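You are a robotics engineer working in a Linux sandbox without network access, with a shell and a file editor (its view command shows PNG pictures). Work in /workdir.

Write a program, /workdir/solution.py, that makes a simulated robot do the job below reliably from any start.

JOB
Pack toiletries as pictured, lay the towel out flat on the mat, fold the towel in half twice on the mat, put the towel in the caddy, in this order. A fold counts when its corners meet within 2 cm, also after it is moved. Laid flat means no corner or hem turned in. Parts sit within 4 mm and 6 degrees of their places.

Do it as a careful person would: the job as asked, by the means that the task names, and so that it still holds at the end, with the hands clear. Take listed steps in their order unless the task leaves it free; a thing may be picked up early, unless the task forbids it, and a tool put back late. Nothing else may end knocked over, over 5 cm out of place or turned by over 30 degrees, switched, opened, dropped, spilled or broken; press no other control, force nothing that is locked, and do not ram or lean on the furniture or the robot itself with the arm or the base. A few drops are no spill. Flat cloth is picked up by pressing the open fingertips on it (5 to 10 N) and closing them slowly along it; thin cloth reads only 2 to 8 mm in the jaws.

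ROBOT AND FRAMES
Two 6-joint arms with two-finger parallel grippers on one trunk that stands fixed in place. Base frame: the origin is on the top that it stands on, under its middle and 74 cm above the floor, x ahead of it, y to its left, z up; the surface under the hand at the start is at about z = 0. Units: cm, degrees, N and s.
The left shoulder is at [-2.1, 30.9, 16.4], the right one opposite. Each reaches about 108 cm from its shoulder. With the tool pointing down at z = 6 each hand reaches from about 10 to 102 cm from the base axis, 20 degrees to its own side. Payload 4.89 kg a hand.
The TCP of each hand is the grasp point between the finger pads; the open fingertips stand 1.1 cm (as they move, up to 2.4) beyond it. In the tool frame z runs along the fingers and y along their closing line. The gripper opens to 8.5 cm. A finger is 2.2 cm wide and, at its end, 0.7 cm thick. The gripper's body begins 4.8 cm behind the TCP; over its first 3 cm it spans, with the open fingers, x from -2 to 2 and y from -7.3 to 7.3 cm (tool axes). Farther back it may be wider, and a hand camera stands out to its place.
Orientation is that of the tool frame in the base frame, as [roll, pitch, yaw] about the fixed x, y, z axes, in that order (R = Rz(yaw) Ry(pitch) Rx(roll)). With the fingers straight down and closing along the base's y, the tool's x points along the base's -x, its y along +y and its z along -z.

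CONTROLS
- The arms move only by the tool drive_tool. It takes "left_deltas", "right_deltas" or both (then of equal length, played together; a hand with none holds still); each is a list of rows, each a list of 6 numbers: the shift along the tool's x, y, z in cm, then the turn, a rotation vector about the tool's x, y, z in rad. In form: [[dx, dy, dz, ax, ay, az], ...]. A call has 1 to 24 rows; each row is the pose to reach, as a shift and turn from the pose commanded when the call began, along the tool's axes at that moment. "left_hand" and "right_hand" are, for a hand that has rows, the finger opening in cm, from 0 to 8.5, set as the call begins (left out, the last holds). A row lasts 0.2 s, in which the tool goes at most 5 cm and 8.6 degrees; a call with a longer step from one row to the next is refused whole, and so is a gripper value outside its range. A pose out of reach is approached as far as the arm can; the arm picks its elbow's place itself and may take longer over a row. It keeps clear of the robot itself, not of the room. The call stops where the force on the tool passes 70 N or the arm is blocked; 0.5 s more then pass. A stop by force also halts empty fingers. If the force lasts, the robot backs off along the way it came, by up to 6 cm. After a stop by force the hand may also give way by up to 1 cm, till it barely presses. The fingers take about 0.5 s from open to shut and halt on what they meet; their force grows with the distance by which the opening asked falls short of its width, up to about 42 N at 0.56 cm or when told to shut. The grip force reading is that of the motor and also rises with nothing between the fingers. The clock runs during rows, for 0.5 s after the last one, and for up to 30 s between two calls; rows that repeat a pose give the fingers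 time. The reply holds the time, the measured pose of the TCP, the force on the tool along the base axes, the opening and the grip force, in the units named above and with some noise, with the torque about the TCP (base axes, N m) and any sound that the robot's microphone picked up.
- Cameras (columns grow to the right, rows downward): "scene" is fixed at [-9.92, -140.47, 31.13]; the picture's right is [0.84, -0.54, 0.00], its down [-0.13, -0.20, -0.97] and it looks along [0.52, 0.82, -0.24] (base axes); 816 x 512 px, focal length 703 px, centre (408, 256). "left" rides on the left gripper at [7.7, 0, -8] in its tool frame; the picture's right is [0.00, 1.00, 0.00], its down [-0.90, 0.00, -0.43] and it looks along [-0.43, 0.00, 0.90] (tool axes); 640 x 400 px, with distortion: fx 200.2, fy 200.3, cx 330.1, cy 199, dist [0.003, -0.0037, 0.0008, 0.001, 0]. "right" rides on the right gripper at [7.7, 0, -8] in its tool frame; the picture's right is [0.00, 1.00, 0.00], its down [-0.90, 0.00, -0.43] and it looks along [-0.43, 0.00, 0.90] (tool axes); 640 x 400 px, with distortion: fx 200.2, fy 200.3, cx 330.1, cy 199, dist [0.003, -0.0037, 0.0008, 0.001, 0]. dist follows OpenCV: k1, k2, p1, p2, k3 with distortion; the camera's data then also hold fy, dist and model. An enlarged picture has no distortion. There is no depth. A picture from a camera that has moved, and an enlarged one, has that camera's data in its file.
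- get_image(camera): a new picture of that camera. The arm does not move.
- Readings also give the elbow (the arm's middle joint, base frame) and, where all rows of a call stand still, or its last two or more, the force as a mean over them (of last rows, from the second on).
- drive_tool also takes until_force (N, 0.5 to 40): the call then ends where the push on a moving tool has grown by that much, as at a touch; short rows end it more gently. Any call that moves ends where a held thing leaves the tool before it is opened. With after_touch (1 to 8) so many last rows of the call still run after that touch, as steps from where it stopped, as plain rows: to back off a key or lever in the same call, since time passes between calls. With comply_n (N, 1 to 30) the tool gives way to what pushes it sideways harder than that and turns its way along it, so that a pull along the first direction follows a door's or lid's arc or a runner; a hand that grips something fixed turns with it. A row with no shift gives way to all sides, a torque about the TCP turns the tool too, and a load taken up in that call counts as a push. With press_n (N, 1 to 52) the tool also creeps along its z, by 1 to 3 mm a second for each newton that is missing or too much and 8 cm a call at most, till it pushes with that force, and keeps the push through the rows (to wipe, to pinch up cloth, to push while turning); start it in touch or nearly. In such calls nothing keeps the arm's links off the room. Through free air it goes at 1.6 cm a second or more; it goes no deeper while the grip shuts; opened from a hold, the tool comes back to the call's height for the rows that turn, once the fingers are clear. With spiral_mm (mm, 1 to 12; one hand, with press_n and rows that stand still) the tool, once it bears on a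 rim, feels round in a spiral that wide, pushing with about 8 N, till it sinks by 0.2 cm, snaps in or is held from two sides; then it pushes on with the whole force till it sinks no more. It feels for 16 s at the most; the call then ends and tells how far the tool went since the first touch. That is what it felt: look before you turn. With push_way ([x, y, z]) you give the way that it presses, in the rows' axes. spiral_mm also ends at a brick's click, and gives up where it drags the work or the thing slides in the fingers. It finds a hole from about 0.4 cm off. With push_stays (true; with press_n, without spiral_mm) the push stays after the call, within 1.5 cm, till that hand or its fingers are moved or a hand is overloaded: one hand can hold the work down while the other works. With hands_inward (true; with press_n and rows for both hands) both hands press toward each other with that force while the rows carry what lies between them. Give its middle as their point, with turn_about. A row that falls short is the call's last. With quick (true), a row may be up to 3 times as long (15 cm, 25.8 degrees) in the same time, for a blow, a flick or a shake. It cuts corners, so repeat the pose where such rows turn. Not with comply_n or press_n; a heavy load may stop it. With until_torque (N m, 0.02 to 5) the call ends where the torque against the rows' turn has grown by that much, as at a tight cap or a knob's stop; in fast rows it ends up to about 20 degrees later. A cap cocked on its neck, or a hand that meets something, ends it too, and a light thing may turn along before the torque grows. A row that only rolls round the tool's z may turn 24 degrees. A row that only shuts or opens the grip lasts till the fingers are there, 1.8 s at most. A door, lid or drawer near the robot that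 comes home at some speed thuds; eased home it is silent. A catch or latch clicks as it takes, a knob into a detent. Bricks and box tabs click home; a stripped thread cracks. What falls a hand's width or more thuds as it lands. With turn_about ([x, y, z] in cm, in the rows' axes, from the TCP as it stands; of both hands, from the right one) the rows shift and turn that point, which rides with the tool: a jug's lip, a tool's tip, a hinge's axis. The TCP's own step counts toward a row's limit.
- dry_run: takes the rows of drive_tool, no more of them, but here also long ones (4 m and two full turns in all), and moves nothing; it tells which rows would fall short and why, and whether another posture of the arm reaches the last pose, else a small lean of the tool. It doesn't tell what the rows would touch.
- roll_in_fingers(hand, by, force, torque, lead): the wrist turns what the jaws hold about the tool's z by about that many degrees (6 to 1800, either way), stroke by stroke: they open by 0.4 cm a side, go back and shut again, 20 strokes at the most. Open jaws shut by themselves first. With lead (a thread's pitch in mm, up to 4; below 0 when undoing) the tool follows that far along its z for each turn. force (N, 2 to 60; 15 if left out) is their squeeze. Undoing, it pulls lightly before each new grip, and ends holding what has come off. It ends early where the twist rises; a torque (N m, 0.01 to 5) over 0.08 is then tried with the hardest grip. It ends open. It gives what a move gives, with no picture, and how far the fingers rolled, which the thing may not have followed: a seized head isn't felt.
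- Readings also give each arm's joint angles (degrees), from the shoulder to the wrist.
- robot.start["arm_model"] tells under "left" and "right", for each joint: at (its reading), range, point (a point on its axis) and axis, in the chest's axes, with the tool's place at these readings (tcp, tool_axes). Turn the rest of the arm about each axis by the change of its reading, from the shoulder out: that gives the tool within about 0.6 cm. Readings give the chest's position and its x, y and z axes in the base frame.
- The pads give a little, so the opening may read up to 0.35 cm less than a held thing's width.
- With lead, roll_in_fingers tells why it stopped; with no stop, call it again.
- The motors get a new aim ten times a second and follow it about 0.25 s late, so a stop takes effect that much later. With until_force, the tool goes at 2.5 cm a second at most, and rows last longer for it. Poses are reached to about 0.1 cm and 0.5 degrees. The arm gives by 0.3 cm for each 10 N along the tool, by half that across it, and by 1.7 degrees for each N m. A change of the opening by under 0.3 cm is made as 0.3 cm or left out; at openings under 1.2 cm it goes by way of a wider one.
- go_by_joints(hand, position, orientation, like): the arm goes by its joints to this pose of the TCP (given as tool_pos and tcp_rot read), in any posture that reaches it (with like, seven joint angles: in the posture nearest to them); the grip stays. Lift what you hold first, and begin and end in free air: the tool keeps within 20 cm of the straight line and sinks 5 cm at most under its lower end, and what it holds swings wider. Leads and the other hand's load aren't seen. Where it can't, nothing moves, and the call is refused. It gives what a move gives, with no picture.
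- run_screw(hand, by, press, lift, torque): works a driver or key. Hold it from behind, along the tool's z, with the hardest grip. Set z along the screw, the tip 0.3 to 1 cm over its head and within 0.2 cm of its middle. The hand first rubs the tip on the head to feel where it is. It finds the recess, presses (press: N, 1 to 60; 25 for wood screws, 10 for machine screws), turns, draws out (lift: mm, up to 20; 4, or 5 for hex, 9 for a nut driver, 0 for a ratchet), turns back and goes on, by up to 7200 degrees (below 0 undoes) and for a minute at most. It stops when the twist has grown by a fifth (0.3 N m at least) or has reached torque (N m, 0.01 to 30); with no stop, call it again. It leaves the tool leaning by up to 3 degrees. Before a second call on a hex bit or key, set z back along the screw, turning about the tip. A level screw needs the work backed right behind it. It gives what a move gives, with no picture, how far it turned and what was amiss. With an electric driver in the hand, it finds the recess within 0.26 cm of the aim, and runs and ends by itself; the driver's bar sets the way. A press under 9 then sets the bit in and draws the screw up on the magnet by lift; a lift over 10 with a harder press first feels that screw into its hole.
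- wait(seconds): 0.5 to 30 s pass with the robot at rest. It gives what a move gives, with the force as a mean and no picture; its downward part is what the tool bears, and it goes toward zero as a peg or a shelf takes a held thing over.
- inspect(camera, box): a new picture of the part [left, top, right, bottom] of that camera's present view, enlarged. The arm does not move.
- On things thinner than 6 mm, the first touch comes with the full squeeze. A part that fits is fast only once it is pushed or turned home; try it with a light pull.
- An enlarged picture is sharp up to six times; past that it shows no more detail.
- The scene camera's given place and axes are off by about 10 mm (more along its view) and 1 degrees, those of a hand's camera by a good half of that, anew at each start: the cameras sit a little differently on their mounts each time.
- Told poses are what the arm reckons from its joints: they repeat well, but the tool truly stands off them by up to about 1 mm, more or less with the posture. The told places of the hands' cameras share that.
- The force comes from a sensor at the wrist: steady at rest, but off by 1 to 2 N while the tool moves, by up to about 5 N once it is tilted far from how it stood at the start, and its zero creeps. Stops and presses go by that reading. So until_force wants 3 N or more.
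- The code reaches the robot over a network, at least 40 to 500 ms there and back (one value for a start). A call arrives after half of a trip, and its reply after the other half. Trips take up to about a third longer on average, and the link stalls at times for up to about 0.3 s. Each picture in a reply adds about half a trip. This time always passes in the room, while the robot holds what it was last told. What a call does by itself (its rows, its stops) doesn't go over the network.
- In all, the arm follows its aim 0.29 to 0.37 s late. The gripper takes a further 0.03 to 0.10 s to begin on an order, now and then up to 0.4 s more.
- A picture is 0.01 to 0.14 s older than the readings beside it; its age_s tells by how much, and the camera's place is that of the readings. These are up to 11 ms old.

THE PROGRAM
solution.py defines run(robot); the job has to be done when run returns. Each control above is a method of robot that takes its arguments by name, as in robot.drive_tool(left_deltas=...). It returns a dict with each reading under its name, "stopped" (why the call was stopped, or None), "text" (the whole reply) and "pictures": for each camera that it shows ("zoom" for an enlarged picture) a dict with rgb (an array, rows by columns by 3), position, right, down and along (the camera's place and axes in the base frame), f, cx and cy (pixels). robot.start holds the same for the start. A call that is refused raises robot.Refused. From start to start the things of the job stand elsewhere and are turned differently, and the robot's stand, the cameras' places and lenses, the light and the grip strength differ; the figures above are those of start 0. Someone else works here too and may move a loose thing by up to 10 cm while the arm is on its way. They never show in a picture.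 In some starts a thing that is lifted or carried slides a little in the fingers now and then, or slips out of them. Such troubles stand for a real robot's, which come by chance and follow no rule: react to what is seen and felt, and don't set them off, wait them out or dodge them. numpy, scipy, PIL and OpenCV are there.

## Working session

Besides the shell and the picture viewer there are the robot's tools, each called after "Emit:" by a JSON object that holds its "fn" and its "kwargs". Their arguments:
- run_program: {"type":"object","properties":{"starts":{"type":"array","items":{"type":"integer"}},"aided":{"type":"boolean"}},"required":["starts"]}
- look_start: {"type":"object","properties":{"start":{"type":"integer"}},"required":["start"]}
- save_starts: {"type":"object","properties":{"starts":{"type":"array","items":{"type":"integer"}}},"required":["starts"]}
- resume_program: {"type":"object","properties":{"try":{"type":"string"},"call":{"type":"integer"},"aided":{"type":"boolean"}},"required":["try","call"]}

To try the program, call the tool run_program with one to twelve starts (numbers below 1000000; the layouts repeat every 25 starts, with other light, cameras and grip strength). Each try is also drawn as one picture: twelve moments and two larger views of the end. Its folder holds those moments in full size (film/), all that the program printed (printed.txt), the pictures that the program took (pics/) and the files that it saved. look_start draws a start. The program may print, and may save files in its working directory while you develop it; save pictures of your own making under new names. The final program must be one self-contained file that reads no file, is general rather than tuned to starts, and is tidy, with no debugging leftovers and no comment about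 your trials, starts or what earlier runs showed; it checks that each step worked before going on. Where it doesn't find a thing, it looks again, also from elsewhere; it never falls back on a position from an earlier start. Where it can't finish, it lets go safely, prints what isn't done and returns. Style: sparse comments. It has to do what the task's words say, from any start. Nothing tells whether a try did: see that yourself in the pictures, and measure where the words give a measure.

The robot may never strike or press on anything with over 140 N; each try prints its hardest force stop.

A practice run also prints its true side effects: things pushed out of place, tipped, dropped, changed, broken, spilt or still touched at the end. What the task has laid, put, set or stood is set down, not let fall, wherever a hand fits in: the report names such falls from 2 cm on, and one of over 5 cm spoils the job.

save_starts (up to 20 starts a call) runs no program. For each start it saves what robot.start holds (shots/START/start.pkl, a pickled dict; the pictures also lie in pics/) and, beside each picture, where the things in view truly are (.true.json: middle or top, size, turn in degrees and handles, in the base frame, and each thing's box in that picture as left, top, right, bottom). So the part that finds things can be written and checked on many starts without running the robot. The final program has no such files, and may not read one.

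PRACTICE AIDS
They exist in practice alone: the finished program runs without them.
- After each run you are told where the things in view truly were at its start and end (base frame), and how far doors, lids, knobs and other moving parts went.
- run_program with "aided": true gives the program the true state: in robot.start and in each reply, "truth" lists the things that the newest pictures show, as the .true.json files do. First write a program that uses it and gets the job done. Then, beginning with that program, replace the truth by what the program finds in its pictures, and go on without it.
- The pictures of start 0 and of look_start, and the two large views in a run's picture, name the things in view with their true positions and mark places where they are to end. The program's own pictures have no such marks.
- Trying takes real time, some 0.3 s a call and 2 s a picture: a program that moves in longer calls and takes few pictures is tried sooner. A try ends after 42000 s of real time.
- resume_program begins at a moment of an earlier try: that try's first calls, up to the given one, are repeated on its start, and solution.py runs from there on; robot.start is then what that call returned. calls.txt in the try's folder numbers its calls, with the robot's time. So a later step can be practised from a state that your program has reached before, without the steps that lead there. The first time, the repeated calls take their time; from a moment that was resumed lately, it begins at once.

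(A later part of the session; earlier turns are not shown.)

View /workdir/tmp/m.jpg

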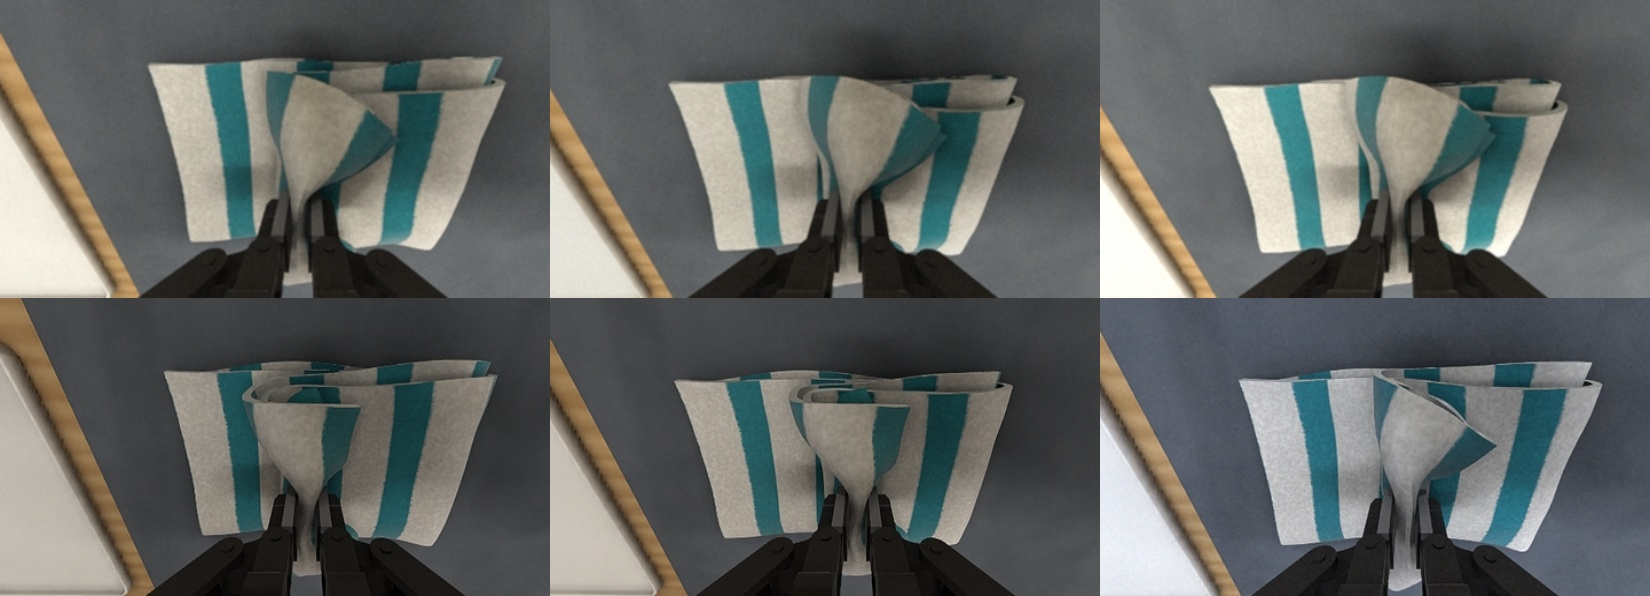

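```bash
cd /workdir && wc -l src/*.py && cat src/d_towel.py
```

```text
  251 src/a_core.py
  242 src/b_vision.py
  433 src/c_pack.py
  511 src/d_towel.py
   27 src/e_run.py
   63 src/z_dev.py
 1527 total
# ---------------------------------------------------------------- the towel

CORNERS = np.array([(-1, 1), (-1, -1), (1, -1), (1, 1)])


class Towel:
    """The towel as one picture shows it. Places are (x, y) in a frame that lies on the table."""

    def __init__(self, view, base, level=0.5):
        self.view, self.base, self.level = view, base, level
        self.area = self.patch()
        self.stripes = self.area & view.mask(TEAL)
        expect(self.area.any())

    def patch(self):
        """The teal stripes and the white between them, which is brighter and warmer than the mat."""
        view = self.view
        teal = view.mask(TEAL) & view.silhouette([block(56, 90, 0, 0)], frame(30.5, self.base[1, 3] + 8))
        away = cv2.distanceTransform(1 - teal, cv2.DIST_L2, 3)
        whiteness = cv2.GaussianBlur(view.log @ np.float32([2, 1, -2]), (0, 0), 0.8)
        plain = view.neutral & (view.hand == 0) & (away > 3)
        expect((plain & (away < 12)).sum() > 100)
        bright = np.percentile(whiteness[plain & (away < 12)], 85)
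        dark = np.percentile(whiteness[plain & (away < 70)], 25)
        white = view.neutral & (whiteness > bright - np.clip(0.55 * (bright - dark), 0.3, 0.7))
        blend = (away < 5) & (abs(wrap(view.hue - TEAL.hue)) < TEAL.spread) & (view.saturation > 0.28)
        mask = cv2.morphologyEx(teal | (white | blend) & (view.hand == 0), cv2.MORPH_CLOSE, np.ones((7, 7)))
        count, labels = cv2.connectedComponents(opened(mask, 15))
        shares = np.bincount(labels[teal > 0], minlength=count)
        core = ((labels > 0) & (shares[labels] > 0.1 * teal.sum())).astype(np.uint8)
        return opened(mask & cv2.dilate(core, np.ones((15, 15))), 3)

    def centred(self):
        """The same in the towel's own frame, without white things that lie next to it."""
        pixels = np.argwhere(opened(self.stripes, 7))[:, ::-1]
        expect(len(pixels) > 100)
        (x, y), sides, yaw = cv2.minAreaRect(self.view.ground(pixels, 0)[:, :2].astype(np.float32))
        self.base = nearest_turn(frame(x, y, 0, yaw + 90 * np.argmin(sides)), heading(self.base))
        self.area &= self.view.silhouette([block(min(sides) + 2.5, max(sides) + 10, 0, 0)], self.base)
        self.level = (0.5, 1.0, 1.8)[self.folds]
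        corners = self.corners
        self.base = self.base @ frame(*corners.mean(0), 0, bearing(CORNERS[:, 1] @ corners) - 90)
        return self

    def is_cut_off(self):
        return self.area.sum() > self.area[1:-1, 1:-1].sum()

    def outline(self, level=None):
        contours, _ = cv2.findContours(self.area, cv2.RETR_EXTERNAL, cv2.CHAIN_APPROX_NONE)
        return apply(inv(self.base), self.view.ground(np.vstack(contours)[:, 0], level or self.level))[:, :2]

    def corner(self, ahead, left):
        points = self.outline()
        return points[np.argmax(points @ (ahead, left))]

    @property
    def corners(self):
        return np.array([self.corner(*signs) for signs in CORNERS])

    @property
    def ends(self):
        return norm(self.corners[[0, 1]] - self.corners[[3, 2]], axis=1)

    @property
    def edges(self):
        return norm(self.corners[[0, 3]] - self.corners[[1, 2]], axis=1)

    @property
    def folds(self):
        return 0 if self.ends.max() > 20 else 1 if self.edges.max() > 35 else 2

    def width(self, left):
        """During the first fold: from a near corner to the crease, just inside the towel's end."""
        inward = (self.corner(-1, left) - self.outline(1.2)) * (-1, left)
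        return inward[abs(inward[:, 1] - 4) < 2, 0].max(initial=0)

    def crease(self, left):
        """Folded once: how far ahead the crease runs near one end."""
        x, y = self.outline().T
        return np.median(x[(x > 3) & (abs(y - 17.5 * left) < 2)])

    def miss(self):
        """During the second fold: how far ahead and left of its goal the upper half will end.
        Its first stripe tells, with the crease and the near hem."""
        across, along = np.arange(-3, 4, 0.05), np.arange(27, 12, -0.05)
        grid = np.stack(np.meshgrid(across, along, [2.8]), -1)[:, :, 0] + (*self.corner(-1, -1), 0)
        cloth, teal = (self.view.sample(mask, apply(self.base, grid)) for mask in (self.area, self.stripes))
        on_cloth, on_teal = (mask[:, across > 2].mean(1) > 0.5 for mask in (cloth, teal))
        first, last = np.argmax(on_teal), 1 + np.argmax(on_teal[:-1] > on_teal[1:])
        crease, hem = along[np.argmax(on_cloth)], across[np.argmax(cloth[-1])]
        stripe_end = across[-1 - np.argmin(teal[(3 * first + last) // 4, ::-1])]
        return np.array([0.58 * stripe_end + 0.72 * hem + 0.25, 1.32 * (along[last] - 17.8) - 0.65 * (crease - 21.8)])

    def from_above(self, image):
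        """The image around the towel, a millimetre to the pixel; rows run along y."""
        grid = np.meshgrid(np.arange(-20, 20, 0.1), np.arange(-28, 28, 0.1), [self.level], indexing="ij")
        return self.view.sample(image, apply(self.base, np.stack(grid, -1)[:, :, 0]))

    def bare_end(self):
        """Folded twice: how much of the lower half's white end shows beyond the upper half's teal one."""
        white, teal = (self.from_above(mask)[160:240].argmax(1) for mask in (self.area, self.stripes))
        return np.percentile(teal - white, 90) / 10

    def open_end(self):
        """Folded twice: the width of the open end, which grows as the halves lie askew."""
        x, y = self.outline().T
        return np.ptp(x[y < y.min() + 4])

    def tuck(self):
        """How far left a hem or corner is turned in, if any is: there the stripes' edges don't run straight."""
        inner = cv2.erode(self.from_above(self.area), np.ones((31 + 10 * self.folds, 31))) > 0
        stripes = self.from_above(self.view.log[..., 1] - self.view.log[..., 0])
        across, along = np.abs(np.gradient(cv2.GaussianBlur(stripes, (0, 0), 1.5)))
        edges = inner & (np.hypot(across, along) > 0.04)
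        note("jog", 100 * (edges & (across > 0.7 * along)).sum() / (1 + edges.sum()))
        _, jogs = np.nonzero(edges & (across > 0.7 * along))
        return np.median(jogs) / 10 - 28 if len(jogs) > 0.02 * edges.sum() else None


def arc(start, end, height):
    """Points along a half ellipse."""
    angles = np.linspace(0, np.pi, 21)[1:, None]
    return start + np.subtract(end, start) * (1 - np.cos(angles)) / 2 + np.sin(angles) * (0, 0, height)


def lower_tip(base, x, z, lean, opening=1.5):
    """A hand that leans out along a frame's x, its lower fingertip at this place in the frame."""
    return base @ frame(x, 0, z, 0, lean) @ tool(-opening / 2, 0, tip_reach(opening), 90)


class Folder:
    """Lays the towel on the mat, folds it twice and puts it in the caddy.

    Points are those of the fingertips, in the frame that the towel had at the last overview.
    """

    LEANING_REACH = 9.0

    def __init__(self, rig, packer):
        self.rig, self.packer = rig, packer
        self.mat = self.towel = self.near = self.far = None

    def run(self):
        self.calibrate_left(self.find_mat())
        arms = (self.rig.left, self.rig.right)
        self.near, self.far = arms if self.mat[1, 3] > 2 else arms[::-1]
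        for turn in range(14):
            try:
                if self.advance(self.overview(), turn):
                    return
            except Setback:
                note("SETBACK", where())
                self.let_go()
        raise Unfinished("the towel would not lie as it should")

    def advance(self, towel, turn):
        """Takes the step that the towel's state calls for; tells whether it is in the caddy."""
        ends, edges, tuck = towel.ends, towel.edges, towel.tuck()
        note("sides", ends, edges, tuck, inv(self.mat) @ towel.base)
        if towel.folds == 0:
            note("STAGE flat")
            if self.slide_to(3, 1.8, 3):
                pass
            elif ends.min() > 26.5 and edges.min() > 42.5 and tuck is None:
                self.fold_once()
            elif turn % 2:
                self.stretch()
            else:
                self.smooth()
        elif towel.folds == 1:
            note("STAGE once")
            if self.slide_to(-1.5, 4.5, 10):
                pass
            elif tuck is not None and abs(tuck) > 11:
                self.spread_corner(self.rig.left if tuck > 0 else self.rig.right)
            elif tuck is not None:
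                self.turn_hem_out(towel.corners, 3 * (turn % 2))
            elif ends.max() < 15 and edges.max() < 46.3:
                self.fold_twice()
            else:
                raise Unfinished("the corners of the first fold don't meet")
        else:
            note("STAGE twice", towel.bare_end(), towel.open_end())
            if tuck is not None or towel.bare_end() > 2.8:
                self.turn_end_out(towel.corner(-1, -1), 15.5, 6.5)
            elif towel.open_end() < 15.5 and edges.max() < 25:
                return self.stow()
            else:
                raise Unfinished("the corners of the second fold don't meet")
        return False

    # finding

    def find_mat(self):
        """Finds the mat with the right hand's camera; returns the view that shows it."""
        arm = self.rig.right
        for y in (min(self.packer.caddy[1, 3] + 55, 5), -30, 0, -55):
            arm.travel(tool(40, y, 32), 22, opening=8.5)
            view = arm.look()
            for rough, sighting in view.candidates(MAT):
                self.mat = fit([sighting], nearest_turn(rough @ frame(yaw=90), 0), ON_LEVEL)
                if sighting.agreement(self.mat) > 0.8 and sighting.misfit(self.mat) < 2:
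                    note("mat", self.mat)
                    return view
        raise Unfinished("the mat was not found")

    def calibrate_left(self, right_view):
        arm = self.rig.left
        self.park(self.rig.right)
        for y in (self.mat[1, 3], self.mat[1, 3] - 3):
            views = [right_view]
            for pose in (tool(42, y + 20, 16, -90), tool(41, y + 4, 26), tool(42, y + 2, 22, 70)):
                arm.travel(pose, 26)
                views.append(arm.look())
            _, gap = calibrate(arm, views, {MAT: self.mat})
            note("left calibrated", gap)
            if gap < 2.5:
                return
            arm.mount = np.eye(4)
        raise Unfinished("the left hand's camera did not show the mat clearly")

    def park(self, arm):
        y = self.mat[1, 3]
        arm.travel(tool(36, max(y + 50, 45), 32) if arm.side > 0 else tool(40, min(y - 45, -45), 28), 26)

    def overview(self):
        self.park(self.far)
        middle = self.mat @ frame(0, 4)
        for _ in range(3):
            self.near.travel(tool(np.clip(middle[0, 3] + 3, 33, 45), middle[1, 3], 28), 22, opening=8.5)
            self.towel = Towel(self.near.look(spot(middle)), self.mat).centred()
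            if not self.towel.is_cut_off():
                break
            middle = self.towel.base
        return self.towel

    def look(self, arm):
        return Towel(arm.look(), self.towel.base, self.towel.level)

    def look_closely(self, arm, signs):
        """A corner's place as seen from where the hand is; it must lie where the overview showed it."""
        corner = self.look(arm).corner(*signs)
        note("closely", corner, corner - self.towel.corner(*signs))
        expect(norm(corner - self.towel.corner(*signs)) < 1.5)
        return corner

    # moving

    def tips(self, arm, point, turn, opening):
        """With a turn of 90 the jaws close along x and the camera is on the outer side."""
        return arm.within_reach(self.towel.base @ tool(*point, -turn * arm.side)) @ frame(z=-tip_reach(opening))

    def approach(self, points, turn, opening):
        for arm in (self.near, self.far):
            if arm in points:
                arm.travel(self.tips(arm, points[arm], turn, opening), 22, opening=opening)

    def move(self, ways, turn, opening, step=4.0):
        """Moves the fingertips of each hand through its points, all hands together."""
        poses = {arm: [self.tips(arm, point, turn, opening) for point in way] for arm, way in ways.items()}
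        paths = {arm: arm.path(*way, way[-1], step=step) for arm, way in poses.items()}
        expect(self.rig.drive(paths, opening=opening or None))

    def touch(self, places, level, turn, opening):
        ways = {arm: [(*place, level + 4), (*place, level + 1.2)] for arm, place in places.items()}
        self.move(ways, turn, opening, 3)
        for arm in places:
            arm.move(shifted(arm.pose, z=-3), step=0.4, until_force=3.5)

    def lift(self, arms, by):
        return self.rig.drive({arm: arm.path(*[shifted(arm.pose, z=by)] * 2) for arm in arms})

    @property
    def bite(self):
        """The opening from which a pinch takes all layers."""
        return 6 if self.towel.folds else 4.8

    def pinch(self, places, turn):
        """Presses the open fingertips on the cloth and closes them along it."""
        self.touch(places, self.towel.level, turn, self.bite)
        self.rig.drive({arm: [arm.pose] * 2 for arm in places}, opening=0, press_n=7)
        self.lift(places, 0.6)
        if not self.has_all_layers(places):
            self.spread(places, self.bite)
            raise Setback

    def has_all_layers(self, arms):
        return all(arm.opening > (0.29, 0.63)[self.towel.folds] for arm in arms)

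    def spread(self, arms, opening):
        """Undoes a pinch: the fingertips open while they press on the cloth."""
        for share in (0, 0.4, 0.7, 1):
            self.rig.drive({arm: [arm.pose] * 4 for arm in arms}, opening=share * opening, press_n=7)

    def let_go(self):
        arms = (self.near, self.far)
        self.rig.drive({arm: [arm.pose] for arm in arms}, opening=4.8)
        self.lift(arms, 4)

    # laying out

    def slide_to(self, ahead, slack, skew):
        """Unless the towel lies about there on the mat, both hands draw it there."""
        goal = self.mat @ frame(ahead, 0.5)
        if apart(goal, self.towel.base) < slack and abs(heading(goal) - heading(self.towel.base)) < skew:
            return False
        left, beyond = (13, 0) if self.towel.folds else (7, 2.4)
        self.draw({self.rig.left: (0, left), self.rig.right: (0, left - 26.5)}, goal, beyond)
        return True

    def draw(self, places, goal, beyond=0.0, outward=0.0):
        """Slides the towel to the goal under fingertips that press on it.
        Its hems lag behind, which going beyond the goal and back makes up for."""
        self.approach({arm: (*place, 7) for arm, place in places.items()}, 90, 7.5)
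        self.touch(places, self.towel.level, 90, 7.5)
        paths = {}
        for arm in places:
            end = goal @ frame(0, outward * arm.side) @ inv(self.towel.base) @ arm.pose
            past = shifted(end, *beyond * unit(spot(end) - spot(arm.pose)))
            paths[arm] = arm.path(past, past, past, end, end, step=1.2)
        self.rig.drive(paths, press_n=5)
        self.lift(places, 5)

    def stretch(self):
        """Both hands draw each long hem taut."""
        for ahead in (-1, 1):
            places = {arm: (8.5 * ahead, 17 * arm.side) for arm in (self.near, self.far)}
            self.draw(places, self.towel.base @ frame(0.8 * ahead), outward=1.2)

    def smooth(self):
        """Strokes from the middle out past the corners, just above the cloth."""
        arms = (self.near, self.far)
        self.approach({arm: (0, 11 * arm.side, 6) for arm in arms}, 0, 1.5)
        for ahead in (-1, 1):
            stroke = np.array([(3, 11, 4), (3, 11, 0.9), (14, 22, 0.9), (14, 22, 4)])
            self.move({arm: stroke * (ahead * arm.side, arm.side, 1) for arm in arms}, 0, 1.5, 1.5)

    # folding

    def fold_once(self):
        """Both hands bring the far corners onto the near ones, a little to the right of them:
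        the second fold shifts the inner layers back."""
        towel, arms = self.towel, (self.near, self.far)
        self.approach({arm: (*towel.corner(1, arm.side) - (6, 7 * arm.side), 5) for arm in arms}, 90, self.bite)
        grips = {arm: self.look_closely(arm, (1, arm.side)) - (2.75, 2.4 * arm.side) for arm in arms}
        self.pinch(grips, 90)
        along_ends = unit(CORNERS[:, 0] @ towel.corners)
        holds = {self.rig.left: 6.1 * along_ends - (0, 2.83), self.rig.right: 7.05 * along_ends + (0, 1.76)}

        def aim(arm, hand):
            held = self.look(arm)
            corner, width = held.corner(-1, arm.side), held.width(arm.side)
            note("WIDTH", arm.name[0], hand - corner, width)
            goal = corner + holds[arm]
            return corner, goal + (0.6 * (hand[0] - 2 * (width - 13.5) - goal[0]), 0)

        ends = {arm: towel.corner(-1, arm.side) + holds[arm] + (2, 0) for arm in arms}
        corners = self.bring_over(grips, ends, aim, 90, (0.8, 3.1, 6))
        self.let_go()
        self.turn_hem_out([corners[self.rig.left], corners[self.rig.right]])

    def fold_twice(self):
        """One hand brings the left end onto the right one."""
        towel, arm = self.towel, self.near
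        self.approach({arm: (*towel.corner(-1, 1) + (7, -4.2), 6)}, 0, self.bite)
        grip = (towel.crease(1) - 6.7, self.look_closely(arm, (-0.4, 1))[1] - 4.2)
        self.pinch({arm: grip}, 0)
        ahead = towel.crease(-1) - 6.93 - towel.corner(-1, -1)[0]

        def aim(arm, hand):
            held = self.look(arm)
            corner = held.corner(-1, -1)
            note("WIDTH", hand - corner, held.miss(), ahead)
            x, y = hand - corner - (1, 0.85) * held.miss()
            return corner, corner + (ahead + np.clip((x - ahead) / 2, -1, 0.6), np.clip(y, 8, 12.5))

        corners = self.bring_over({arm: grip}, {arm: towel.corner(-1, -1) + (ahead, 12.4)}, aim, 0, (1.2, 5.1, 9))
        self.let_go()
        hand = apply(inv(towel.base), spot(arm.pose))
        self.turn_end_out(corners[arm], max(15.5, hand[1] - corners[arm][1] + 4.7), 2.5)

    def bring_over(self, grips, ends, aim, turn, heights):
        """Swings the held edge over and swings again till the crease lies right.

        aim tells, for a hand at a place, the corner that it goes to and where the hand should be.
        """
        low, high, bow = heights
        ways = {arm: arc((*grips[arm], low), (*end, high), bow) for arm, end in ends.items()}
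        self.move(ways, turn, 0)
        if not self.has_all_layers(ways):
            self.move({arm: [*way[::-1], (*grips[arm], low)] for arm, way in ways.items()}, turn, 0)
            self.spread(ways, self.bite)
            raise Setback
        for _ in range(5):
            aims = {arm: aim(arm, way[-1, :2]) for arm, way in ways.items()}
            shifts = {arm: np.append(aims[arm][1] - way[-1, :2], 0) for arm, way in ways.items()}
            error = max(map(norm, shifts.values()))
            if error > 5:
                break
            back = 7 if error > 0.35 else 1
            self.move({arm: [*way[:-back - 1:-1], *way[-back:] + shifts[arm]] for arm, way in ways.items()}, turn, 0)
            ways = {arm: way + shifts[arm] for arm, way in ways.items()}
            if back == 1:
                break
        return {arm: corner for arm, (corner, _) in aims.items()}

    def turn_hem_out(self, corners, inset=0):
        """A hem that was pinched from above falls back on the fold; the fingers catch its edge and lift it over."""
        stroke = [(11.3, 7), (11.3, 2.3), (10.3, 1.5), (6.8, 1.5), (5.5, 2.4), (4, 2.9), (0.5, 2.9), (0.5, 6)]
        starts = {self.rig.left: corners[0] - (0, 7.7 + inset), self.rig.right: corners[1] + (0, 6.5 + inset)}
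        self.rake({arm: [(x + ahead, y, z) for ahead, z in stroke] for arm, (x, y) in starts.items()}, 0, 8)

    def spread_corner(self, arm):
        """A pinch may leave a kink that no stroke opens; it is spread from behind, toward the corner."""
        x, y = self.towel.corner(-1, arm.side) + (6, -4.5 * arm.side)
        if arm is self.far:
            self.park(self.near)
        self.rake({arm: [(x + 3, y, 6), (x + 3, y, 2.2), (x, y, 1.9), (x, y, 1.3)]}, 125, 0)
        self.spread([arm], 5.5)
        self.lift([arm], 5)

    def turn_end_out(self, corner, landing, opening):
        """The fingers come down behind the end that lies turned back, and roll it over."""
        stroke = [(landing + 1.5, 8), (landing, 3), (9, 2.8), (6.5, 3.8), (3, 4), (3, 8)]
        self.rake({self.near: [(*corner + (6.7, left), z) for left, z in stroke]}, 90, opening)

    def rake(self, ways, turn, opening):
        if any(arm.pose[2, 3] > 16 for arm in ways):
            self.approach({arm: way[0] for arm, way in ways.items()}, turn, opening)
        self.move({arm: way[:1] for arm, way in ways.items()}, turn, opening)
        self.move(ways, turn, opening, 0.9)

    # stowing

    def stow(self):
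        """Hanging would shift the layers, so the right hand leads the towel into the bay by its crease."""
        arm, place, settled = self.rig.right, self.towel.base, False
        self.park(self.rig.left)
        for _ in range(8):
            middle = self.bay if apart(place, self.bay) < 10 else place
            arm.travel(arm.within_reach(middle @ tool(0, 1, 19, 90)), opening=7.5)
            view = arm.look()
            if apart(place, self.bay) < 15:
                self.packer.follow_caddy(view)
            self.towel = Towel(view, place).centred()
            if self.towel.folds < 2:
                raise Unfinished("the towel has come unfolded")
            place = self.towel.base
            distance, skew = apart(place, self.bay), norm(turn_between(place, self.bay))
            note("STAGE stow", inv(self.bay) @ place, self.towel.corners, REL("seen", place))
            if settled and distance < 1.3 and skew < 8:
                note("STAGE stowed")
                return True
            if distance < 9 and skew < 45:
                place, settled = self.bay, True
                self.draw({arm: (0, 0)}, place)
            elif place[1, 3] > self.LEANING_REACH:
                place = frame(34, self.LEANING_REACH - 1.5, 0, 5)
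                self.draw({arm: (0, 0)}, place)
            else:
                if self.take_crease():
                    place = self.lead_in()
                arm.stay(2, opening=4)
                arm.move(arm.pose @ frame(z=-6), step=1)
        raise Unfinished("the towel would not go into the caddy")

    @property
    def bay(self):
        return self.packer.caddy @ frame(-4.7, 0, 0, -90)

    def take_crease(self):
        """Gets one finger under the round crease and shuts the other on it; tells whether four layers are held."""
        arm, outline = self.rig.right, self.towel.outline()
        crease = self.towel.base @ frame(0, outline[abs(outline[:, 0]) < 1.5, 1].max(), 0, 90)
        arm.travel(lower_tip(crease, 3, 3, 45, 6), 9, opening=6)
        arm.move(lower_tip(crease, 1, 0.65, 45, 6), lower_tip(crease, -1.6, 0.65, 45, 6), step=0.4)
        for opening, *place in ((4, -1.6, 0.8, 45), (2.5, -1.8, 1, 38), (0, -2.2, 1.3, 25)):
            arm.move(lower_tip(crease, *place, max(opening, 1.5)), opening=opening)
        arm.move(lower_tip(crease, -2.5, 3, 25), step=0.4)
        note(REL(f"pinched {arm.opening}", self.towel.base))
        return arm.opening > 0.7

    def lead_in(self):
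        """The towel's open end stays down like a sledge: it is swung round, drawn over the rim and swung square.
        Returns about where the towel lies in the end."""
        arm, sledge = self.rig.right, self.towel.base @ frame(0, -4.5, 0, 90)
        for share, lean in ((0.35, 25), (1, 0)):
            goal = self.packer.caddy @ frame(-7.8, yaw=6)
            way = spot(goal) - spot(sledge)
            swing = [frame(*spot(sledge), yaw) for yaw in np.linspace(heading(sledge), bearing(way), 3)]
            sledge = shifted(swing[-1], *share * way)
            if not self.lead([*swing, sledge], lean):
                break
            note(REL(f"led {share}", sledge @ frame(yaw=-90)))
            if share < 1:
                self.packer.follow_caddy(arm.look())
                note("caddy", self.packer.caddy)
        else:
            self.lead([sledge, goal], 0)
        crease = frame(*apply(arm.pose, (0, 0, tip_reach(1)))[:2], 0, heading(arm.pose) - 90)
        arm.move(arm.within_reach(lower_tip(crease, 2.7, 3.8, 10)), step=1)
        return crease @ frame(-5, yaw=-90)

    def lead(self, stops, lean):
        """Takes the sledge through these poses while the hand comes upright from its lean."""
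        arm = self.rig.right
        way = [pose for a, b in zip(stops, stops[1:]) for pose in line(a, b, 1.4)]
        return arm.move(*(arm.within_reach(lower_tip(pose, 12, 8.5, max(0, lean - 2 * row)))
                          for row, pose in enumerate(way)), step=1.7)
```

```bash
cd /workdir && cat src/e_run.py && cat build.sh && cat ed.py && cat tmp/x8.py && cat tmp/pl.py
```

```text
# ---------------------------------------------------------------- the job

def withdraw(arm):
    """Sets down what the hand may still hold and takes the hand clear."""
    if arm.is_holding():
        arm.put_down()
    arm.rise(max(1, 28 - arm.pose[2, 3]), step=2)


def run(robot):
    rig = Rig(robot)
    packer = Packer(rig.right)
    to_do = "packing the toiletries; laying out, folding and stowing the towel"
    try:
        rig.drive({arm: arm.path(tool(*arm.pose[:2, 3], 38)) for arm in (rig.left, rig.right)})
        rig.left.travel(tool(36, 55, 40))
        packer.run()
        note("STAGE packed")
        to_do = "laying out, folding and stowing the towel"
        Folder(rig, packer).run()
        to_do = "packing the toiletries"
        packer.check()
    except (Unfinished, robot.Refused) as reason:
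        note("UNFINISHED", reason)
        print(f"Not done: {to_do} ({reason}).")
    for arm in (rig.right, rig.left):
        withdraw(arm)
#!/bin/bash
# build.sh [extra.py]: dev build;  build.sh final: without notes and harness
cd /workdir
if [ "$1" = final ]; then cat src/[a-e]_*.py | grep -v '^ *note(' > solution.py; else cat src/[a-e]_*.py src/z_dev.py $1 > solution.py; fi
python3 -m py_compile solution.py; python3 -m pyflakes solution.py 2>/dev/null
A,V,P,T,R=['/workdir/src/'+n+'.py' for n in ('a_core','b_vision','c_pack','d_towel','e_run')]
def sub(path, a, b):
    s=open(path).read(); assert s.count(a)==1,(path,a,s.count(a)); open(path,'w').write(s.replace(a,b))
def between(path, a, b, new):
    s=open(path).read(); i=s.index(a); j=s.index(b,i) if b else len(s); open(path,'w').write(s[:i]+new+s[j:])
def dev_run(robot):
    rig = Rig(robot)
    rig.drive({arm: arm.path(tool(*arm.pose[:2, 3], 38)) for arm in (rig.left, rig.right)})
    rig.left.travel(tool(36, 55, 40))
    p = Packer(rig.right); p.find_caddy()
    f = Folder(rig, p)
    def stow():
        f.park(rig.left); rig.right.travel(rig.right.within_reach(f.towel.base @ tool(0, 1, 19, 90)), opening=7.5); rig.right.look(); return True
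    f.stow = stow
    try: f.run()
    except Unfinished as e: note('material UNFINISHED', e)
exec(open('/workdir/tmp/off.py').read())
import json
def loadpng(path, arm, opening=7.5):
    j=json.load(open(path.replace('.png','.json'))); j['rgb']=cv2.imread(path)[...,::-1]
    cam=frame(*j['position']); cam[:3,:3]=np.transpose([j['right'],j['down'],j['along']])
    m=np.eye(4); m[:3,3]=7.7,0,-8; m[:3,:3]=np.transpose([[0,1,0],[-.9018,0,-.4321],[-.4321,0,.9018]])
    t=cam@inv(m)
    arm.rig.readings={f'{arm.name}_tool_pos':spot(t),f'{arm.name}_tcp_rot':Rotation.from_matrix(t[:3,:3]).as_euler('xyz',degrees=True),f'{arm.name}_opening':opening}
    return View(arm,j)
def calib(d, arm):
    fs=sorted(glob.glob(d+'/pics/*_zoom.png')); arm.cast=None; arm.mount=np.eye(4)
    v=[loadpng(f,arm,8.5) for f in fs[:4]]
    for g,s in v[0].candidates(CADDY):
        g=fit([s],g,ON_LEVEL)
        if s.agreement(g)>.7: break
    for w in v[1:]: g=fit([w.sighting(CADDY,g)],g,ON_LEVEL)
    found,gap=calibrate(arm,v[1:],{CADDY:g}); return nearest_turn(found[CADDY],0),fs
```

```bash
cd /workdir && cat src/a_core.py && cat src/z_dev.py && cat tmp/off.py && cat s2.py && cat tmp/cg.py
```

```text
"""Packs the toiletries, lays the towel on the mat, folds it twice and puts it in the caddy.

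Lengths are in cm and angles in degrees. A pose is a 4 x 4 matrix in the base frame.
"""
from dataclasses import dataclass

import cv2
import numpy as np
from numpy.linalg import inv, norm
from scipy.ndimage import gaussian_filter1d, map_coordinates
from scipy.spatial import ConvexHull
from scipy.spatial.transform import Rotation


class Unfinished(Exception):
    """A step of the job can't be brought to its end."""


class Setback(Exception):
    """One attempt at a step went wrong; the step may be tried again."""


def expect(condition):
    if not condition:
        raise Setback


# ---------------------------------------------------------------- geometry

DOWN = np.diag([-1.0, 1.0, -1.0, 1.0])
CAMERA_OFFSET = 7.7


def frame(x=0.0, y=0.0, z=0.0, yaw=0.0, pitch=0.0, roll=0.0):
    pose = np.eye(4)
    pose[:3, :3] = Rotation.from_euler("xyz", [roll, pitch, yaw], degrees=True).as_matrix()
    pose[:3, 3] = x, y, z
    return pose


def tool(x, y, z, yaw=0.0):
    """Fingers down; at yaw 0 they close along y and the camera is on the robot's side."""
    return frame(x, y, z, yaw) @ DOWN


def spot(pose):
    return pose[:3, 3].copy()


def bearing(vector):
    return np.degrees(np.arctan2(vector[1], vector[0]))


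def heading(pose):
    return wrap(bearing(pose[:, 1]) - 90)


def wrap(angle, period=360):
    return (angle + period / 2) % period - period / 2


def unit(vector):
    return np.asarray(vector) / (norm(vector, axis=-1, keepdims=True) + 1e-12)


def shifted(pose, x=0.0, y=0.0, z=0.0):
    return frame(x, y, z) @ pose


def at_height(pose, z):
    return shifted(pose, z=z - pose[2, 3])


def turned(pose, turn):
    """The pose turned in its place by a rotation vector in base axes."""
    pose = pose.copy()
    pose[:3, :3] = Rotation.from_rotvec(turn, degrees=True).as_matrix() @ pose[:3, :3]
    return pose


def offset(values):
    return turned(frame(*values[:3]), values[3:6])


def turn_between(a, b):
    return Rotation.from_matrix(b[:3, :3] @ a[:3, :3].T).as_rotvec(degrees=True)


def nearest_turn(pose, yaw):
    """Of a pose and its half turn, the one that heads nearer to this yaw."""
    return pose if abs(wrap(heading(pose) - yaw)) <= 90 else pose @ frame(yaw=180)


def tilt(pose):
    return np.degrees(np.arccos(np.clip(pose[2, 2], -1, 1)))


def apart(a, b):
    return norm(spot(a) - spot(b))


def apply(pose, points):
    return np.asarray(points) @ pose[:3, :3].T + pose[:3, 3]


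def line(a, b, step=4.0):
    """Poses from a to b; a wide turn goes the way round that doesn't wind up the wrist."""
    shift, turn = spot(b) - spot(a), turn_between(a, b)
    if abs(turn[2]) > 90 and abs(heading(a) + turn[2]) > 180:
        turn -= 360 * unit(turn)
    rows = int(max(norm(shift) / step, norm(turn) / 7.5)) + 1
    return [turned(shifted(a, *shift * k), turn * k) for k in np.arange(1, rows + 1) / rows]


def block(length, width, bottom, top, corner=0.0, edge=0.0):
    """Points that span a box with rounded upright corners and rounded level edges."""
    points = []
    for lean in np.radians([0, 30, 60, 90] if edge else [0]):
        radius, inset = corner - edge * (1 - np.cos(lean)), edge * (1 - np.sin(lean))
        for angle in np.radians(np.arange(0, 91, 15) if corner else [0]):
            x = length / 2 - corner + radius * np.cos(angle)
            y = width / 2 - corner + radius * np.sin(angle)
            points += [(i * x, j * y, z) for i in (-1, 1) for j in (-1, 1)
                       for z in (bottom + inset, top - inset)]
    return np.array(points)


def tip_reach(opening):
    """How far the fingertips stand beyond the TCP."""
    return 2.4 - 0.018 * opening ** 2


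def hand_shape(opening):
    """Convex pieces of the gripper in the tool frame."""
    tip, inner = tip_reach(opening), opening / 2
    pad = [(x, y, z) for x in (-1.1, 1.1)
           for y, z in ((inner, tip), (inner + 0.7, tip), (inner, tip - 3.8), (inner + 2, tip - 3.8))]
    link = [(x, y, z) for x in (-1.9, 1.9)
            for y, z in ((inner + 0.3, tip - 3.8), (inner + 3, tip - 4.5), (inner + 3, -7.5), (0, -7))]
    palm = block(7.5, 7.5, -15, -6.5, 3.7)
    return [np.array(piece) * (1, side, 1) for piece in (pad, link) for side in (-1, 1)] + [
        np.vstack([palm, block(4, 6, -5, -4.8)])]


# ---------------------------------------------------------------- motion

class Rig:
    """The robot, its two arms and their latest readings."""

    def __init__(self, robot):
        self.robot = robot
        self.readings = dict(robot.start)
        self.left, self.right = Arm(self, "left", 1), Arm(self, "right", -1)
        self.clicks = 0

    def drive(self, paths, opening=None, **options):
        """Plays each arm's list of poses, all together; tells whether they ran to their end."""
        rows = max(map(len, paths.values()))
        paths = {arm: [arm.pose] + path + path[-1:] * (rows - len(path)) for arm, path in paths.items()}
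        for first in range(0, rows, 24):
            call = dict(options)
            for arm, path in paths.items():
                steps = inv(path[first]) @ np.array(path[first + 1:first + 25])
                turns = Rotation.from_matrix(steps[:, :3, :3]).as_rotvec()
                call[f"{arm.name}_deltas"] = np.hstack([steps[:, :3, 3], turns]).round(5).tolist()
                if opening is not None and first == 0:
                    call[f"{arm.name}_hand"] = float(opening)
            self.readings = self.robot.drive_tool(**call)
            self.clicks += "snap" in str(self.readings.get("heard"))
            if self.readings["stopped"] or "out of reach" in self.readings["text"]:
                return False
        return True


class Arm:
    NEAREST = 26.0
    HAND_LENGTH = 26.0

    def __init__(self, rig, name, side):
        self.rig, self.name, self.side = rig, name, side
        self.foot = np.array([6.0, 42.0 * side])
        self.mount, self.cast = np.eye(4), None

    def reading(self, key):
        return self.rig.readings[f"{self.name}_{key}"]

    @property
    def pose(self):
        return frame(*self.reading("tool_pos"), *self.reading("tcp_rot")[::-1])

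    @property
    def opening(self):
        return self.reading("opening")

    def path(self, *poses, step=4.0):
        ends = [self.pose, *poses]
        return [pose for a, b in zip(ends, poses) for pose in line(a, b, step)]

    def move(self, *poses, step=4.0, **options):
        return self.rig.drive({self: self.path(*poses, poses[-1], step=step)}, **options)

    def stay(self, rows=1, **options):
        return self.rig.drive({self: [self.pose] * rows}, **options)

    def rise(self, by, **options):
        """Backs off upward. After a press the aim lies deeper than the hand, so this comes first."""
        return self.move(shifted(self.pose, z=by), **options)

    def route(self, goal, height):
        """A path up to a free height, around the arm's own foot and down to the goal."""
        start = self.pose
        ends = [at_height(pose, max(height, pose[2, 3])) for pose in (start, goal)]
        keep = min(29, *(norm(pose[:2, 3] - self.foot) for pose in ends))
        middle = []
        for pose in line(*ends, 3.8):
            outward = pose[:2, 3] - self.foot
            middle.append(shifted(pose, *unit(outward) * max(0, keep - norm(outward))))
        return self.path(ends[0], *middle, goal, step=4.6) + [goal]

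    def travel(self, goal, height=14.5, **options):
        for level in (height, height + 6):
            if self.rig.drive({self: self.route(goal, level)}, **options):
                return
            if "force" in str(self.rig.readings["stopped"]):
                break
        raise Unfinished(f"the {self.name} arm was stopped on its way")

    def is_holding(self):
        return self.opening > 0.25 and self.reading("grip_force") > 8

    def put_down(self):
        self.move(at_height(self.pose, 0), step=0.4, until_force=4)
        self.stay(opening=min(8.5, self.opening + 1.6))

    def within_reach(self, pose, wrist=0.0):
        """Close to its own foot the arm gets down only with the wrist leaning outward."""
        outward = apply(pose, (0, 0, -wrist))[:2] - self.foot
        lean = np.clip(3 * (self.NEAREST - norm(outward)), 0, 30)
        return turned(pose, lean * unit([-outward[1], outward[0], 0]))

    def look(self, at=None):
        """A picture of the hand's camera: its whole view, or the part around a point."""
        box = [0, 0, 640, 400]
        if at is not None:
            x, y, z = apply(inv(self.pose @ frame(CAMERA_OFFSET, 0, -8, pitch=-25.6)), at)
            left = int(np.clip(110 + 200 * y / z, 0, 200))
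            top = int(np.clip(62 - 200 * x / z, 0, 125))
            box = [left, top, left + 440, top + 275]
        return View(self, self.rig.robot.inspect(camera=self.name, box=box)["pictures"]["zoom"])




# ================================================================ dev harness
import pickle, sys, traceback
np.set_printoptions(precision=2, suppress=True, linewidth=250)
_log = open('log.txt', 'w')
def _fmt(a):
    if isinstance(a, np.ndarray) and a.shape == (4, 4): return f'{np.r_[spot(a), heading(a)]}'
    if isinstance(a, (float, np.floating)): return f'{a:.2f}'
    return str(a).replace('\n', '')
def note(*a): print('  #', *map(_fmt, a), file=_log, flush=True)
def where(): return [f'{f.name}:{f.line[:50]}' for f in traceback.extract_tb(sys.exc_info()[2]) if f.name != 'expect'][-1]
_WATCH = ('caddy', 'soap dish', 'pink soap', 'soap dish lid', 'travel shampoo', 'shampoo cap', 'towel', 'white toiletry tray', 'caddy leaflet', 'mosquito trap', 'emergency lantern', 'charging chart')
class _Spy:
    def __init__(s, robot): s._r = robot; s.start = robot.start; s.Refused = robot.Refused; s.n = 0; s.T = {}; s.truth = robot.start.get('truth'); s.all = {}
    def __getattr__(s, name):
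        f = getattr(s._r, name)
        def call(**kw):
            rep = f(**kw); s.n += 1; s.last = rep
            who = [fr.name for fr in traceback.extract_stack()[:-1] if fr.name not in ('drive', 'move', 'stay', 'travel', '_look', 'look', '<listcomp>', '<dictcomp>')][-1]
            if name == 'drive_tool':
                for h in ('left', 'right'):
                    if h + '_deltas' in kw:
                        o = {k: round(v, 1) for k, v in kw.items() if isinstance(v, (int, float))}
                        snd = [l for l in rep['text'].split('\n') if not l.startswith(('left_', 'right_', 'time_s', 'chest', 'stopped in', 'left joints', 'right joints', 'truth', 'head pan', 'stops so far'))]
                        print(f"{s.n} {who} {h[0]} t={rep['time_s']} p={rep[h+'_tool_pos']} r={rep[h+'_tcp_rot']} F={rep[h+'_contact_force']} o={rep[h+'_opening']} g={rep[h+'_grip_force']} {o or ''} {'STOP ' + rep['stopped'].replace('the force on the tool changed by as much as was asked; the', 'touch' + ' ' * 200)[11:150].strip() if rep['stopped'] else ''} {snd or ''}", file=_log, flush=True)
            if rep.get('truth'):
                s.truth = rep['truth']
                for t in s.truth:
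                    if t['name'] in _WATCH and 'centre' in t:
                        s.all[t['name']] = t
                        v = np.r_[t['centre'], t['yaw'] / 10, t['tilt'] / 10] if 'yaw' in t else np.r_[np.ravel(t['own_corners']), t['top_z']] / 3
                        if t['name'] not in s.T or abs(v - s.T[t['name']]).max() > .05:
                            s.T[t['name']] = v
                            print('      =', t['name'], *((t['centre'], t['yaw'], t['tilt']) if 'yaw' in t else (t['own_corners'], t['top_z'], t['lies_open'])), file=_log, flush=True)
            s.who = who
            return rep
        return call
_plain_look = Arm.look
def _look(self, *a, **k):
    v = _plain_look(self, *a, **k); s = self.rig.robot
    name = f'w{s.n:03d}_{s.who}_{self.name[0]}'
    print(name, file=_log, flush=True)
    pickle.dump(dict(pic=s.last['pictures']['zoom'], truth=list(s.all.values()), mount=self.mount, st={k: x for k, x in self.rig.readings.items() if k not in ('pictures', 'truth')}), open(name + '.pkl', 'wb'))
    return v
Arm.look = _look
_plain_run = run
def run(robot):
    global SPY
    SPY = _Spy(robot)
    try: (globals().get('dev_run') or _plain_run)(SPY)
    except Exception:
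        print(traceback.format_exc(), file=_log, flush=True); raise
def REL(tag, F):
    if 'towel' not in SPY.all: return ''
    c = np.array(SPY.all['towel']['own_corners']); e = apply(inv(F), c)
    print('  # REL', tag, ''.join('(%.1f %.1f)' % tuple(v) for v in (e - e[1])[[0, 2, 3], :2]), '=%.1f' % max(norm((a - b)[:2]) for a in c for b in c), 'c1', e[1].round(1), 'z0', c[0, 2], 'top', SPY.all['towel']['top_z'], file=_log, flush=True); return ''
_fails = [0]
def FAIL(): _fails[0] -= 1; return _fails[0] >= 0
def CAPFIT(packer, held):
    v = View(packer.arm, SPY.last['pictures']['zoom']); pose = packer.arm.pose @ held
    f = fit([v.sighting(CAP, pose)], pose, ON_LEVEL)
    return np.r_[spot(pose), spot(f) - spot(pose)]
import pickle,glob,time,sys,os
sys.path.insert(0,'/workdir')
for f in sorted(glob.glob('/workdir/src/[a-e]_*.py')): exec(compile(open(f).read(),f,'exec'))
from mont import mont
np.set_printoptions(precision=2,suppress=True,linewidth=200)
NAMES={CADDY:'caddy',DISH:'soap dish',SOAP:'pink soap',LID:'soap dish lid',BOTTLE:'travel shampoo',CAP:'shampoo cap'}
class Fake: start={}
def load(path,arm):
    d=pickle.load(open(path,'rb')); arm.rig.readings=d['st']
    if 'mount' in d: arm.mount=d['mount']
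    key=os.path.dirname(path)
    if getattr(arm,'key',None)!=key:
        arm.key=key; f0=sorted(glob.glob(key+'/w*'+path[-6:]))[0]
        arm.cast=colour_cast(np.log(cv2.GaussianBlur(pickle.load(open(f0,'rb'))['pic']['rgb'].astype(np.float32),(0,0),.8)+6))
    v=View(arm,d['pic']); v.T={t['name']:t for t in (d['truth'] or []) if 'centre' in t}; v.d=d; return v
def tpose(T,th):
    t=T[NAMES[th]]; return frame(*t['centre'][:2],t['foot_top_z'][0],t['yaw']+(90 if th is CADDY else 0))
def err(a,b): return np.r_[spot(a)-spot(b),wrap(heading(a)-heading(b),180)]
def draw(v,*masks):
    im=v.rgb[...,::-1].astype(np.uint8).copy()
    for m,c in zip(masks,[(0,0,255),(255,255,255),(0,255,255),(255,0,255)]*5):
        cv2.drawContours(im,cv2.findContours(m.astype(np.uint8),cv2.RETR_LIST,cv2.CHAIN_APPROX_NONE)[0],-1,c,1)
    return im
def note(*a): pass
# s2.py RUN: offsets (c0)(c2)(c3) from c1 in the towel's own axes (x toward fold-1 crease, y toward fold-2 crease)
import sys,glob,re,ast,numpy as np
f=lambda v:'(%.1f %.1f)'%tuple(v[:2])
def rot(e,a): a=np.radians(a); return e[:,:2]@np.array([[np.cos(a),-np.sin(a)],[np.sin(a),np.cos(a)]])
for d in sorted(glob.glob('runs/%s_*'%sys.argv[1]),key=lambda s:int(s.split('start')[1].split('_')[0])):
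    out=[d.split('start')[1]+':']; prev=None; c=None; cad=None
    for l in open(d+'/log.txt'):
        m=re.match(r'(\d+) ',l)
        if m: n=m.group(1)
        if l.startswith('      = towel'): c=np.array(ast.literal_eval(l[l.index('[['):l.index(']]')+2])); top=l[l.index(']]')+2:].split()[0]
        if l.startswith('      = caddy ['): cad=ast.literal_eval(l[l.index('['):l.index(']')+1])
        s=None
        if c is not None:
            if '# STAGE once' in l: s=f'once {f(c[3]-c[0])}{f(c[2]-c[1])}'
            m=re.search('# STAGE (twice|stowed)',l)
            if m:
                e=rot(c-c[1],dict(twice=0,stowed=-90)[m.group(1)])
                s=('twice' if 'twice' in l else 'END')+f' {f(e[0])}{f(e[2])}{f(e[3])} ={max(np.linalg.norm((a-b)[:2]) for a in c for b in c):.1f} t{top}'
                if 'stowed' in l: s+=' c1'+f(c[1]-cad)
        elif re.search('STAGE (once|twice|stowed)',l): s=l.split()[2]
        if '# STAGE flat' in l: out.append('f')
        if s and s!=prev: out.append(f'@{n} '+s); prev=s
        elif s: out.append('.')
        if re.search(r'^\d+ pinch',l) and "'press_n'" in l: out.append('p'+re.search(r' o=(\S+)',l).group(1))
        if 'STAGE scooped' in l: out.append('s'+l.split()[3])
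        if 'SETBACK' in l: out.append(f'SB@{n}:'+l.split()[2].split(':')[0])
        if 'UNFINISHED' in l or 'Error' in l: out.append(l.strip()[:70])
        if 'STOP' in l and 'touch' not in l: out.append(f'STOP@{n}')
        if 'out of reach' in l: out.append(f'REACH@{n}')
        if '# TAG' in l: out.append(l.split('TAG')[1].strip())
    print(*out)
# cg.py RUN..: crease-side gap (lower minus upper half) on the mat and in the bay, with true own corners
exec(open('/workdir/tmp/pl.py').read())
rig=Rig(Fake())
def gap(v,base):
    t=Towel(v,base).centred()
    te=apply(inv(t.base),v.ground(np.argwhere(opened(t.stripes,3))[:,::-1],1.9))[:,:2]
    o=t.outline(1.0)
    def corner(p):
        c=p[np.argmax(p@(1,-1))]
        near=p[(p[:,0]>c[0]-1.0)&(p[:,0]<c[0]-.2)&(p[:,1]<c[1]+1.5)]; side=p[(p[:,1]<c[1]+.9)&(p[:,0]>c[0]-1)]
        return np.array([side[:,0].max(),near[:,1].min() if len(near) else c[1]])
    return t,corner(te),corner(o)
f=lambda v:'(%4.1f %4.1f)'%tuple(v[:2])
out=[]
if __name__=='__main__':
 for run in sys.argv[1:]:
  for d in sorted(glob.glob('runs/%s_*'%run)):
    fs=sorted(glob.glob(d+'/w*_stow_r.pkl')); line_=[d[5:].replace('start','')]; rec=[]
    if len(fs)<1: continue
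    for p,yaw in ((fs[0],0),):
        v=load(p,rig.right)
        try: t,a,b=gap(v,frame(30,v.told[1,3],0,yaw))
        except Setback: continue
        tw=[x for x in v.d['truth'] if x['name']=='towel']
        if not tw: line_+=['gap',f(b-a),'%.1f'%norm(b-a),'|']; continue
        c=apply(inv(t.base),np.array(tw[0]['own_corners']))[:,:2]
        line_+=['c0',f(c[0]-c[1]),'c2',f(c[2]-c[1]),'c3',f(c[3]-c[1]),'up',f(a-c[1]),'lo',f(b-c[1]),'%.1f'%norm(b-a),'|']
        rec.append(np.array([c[0],c[2],c[3],a,b])-c[1])
    print(*line_)
    if len(rec)==2: out.append((d,np.array(rec)))
 pickle.dump(out,open('tmp/cg.pkl','wb'))
```

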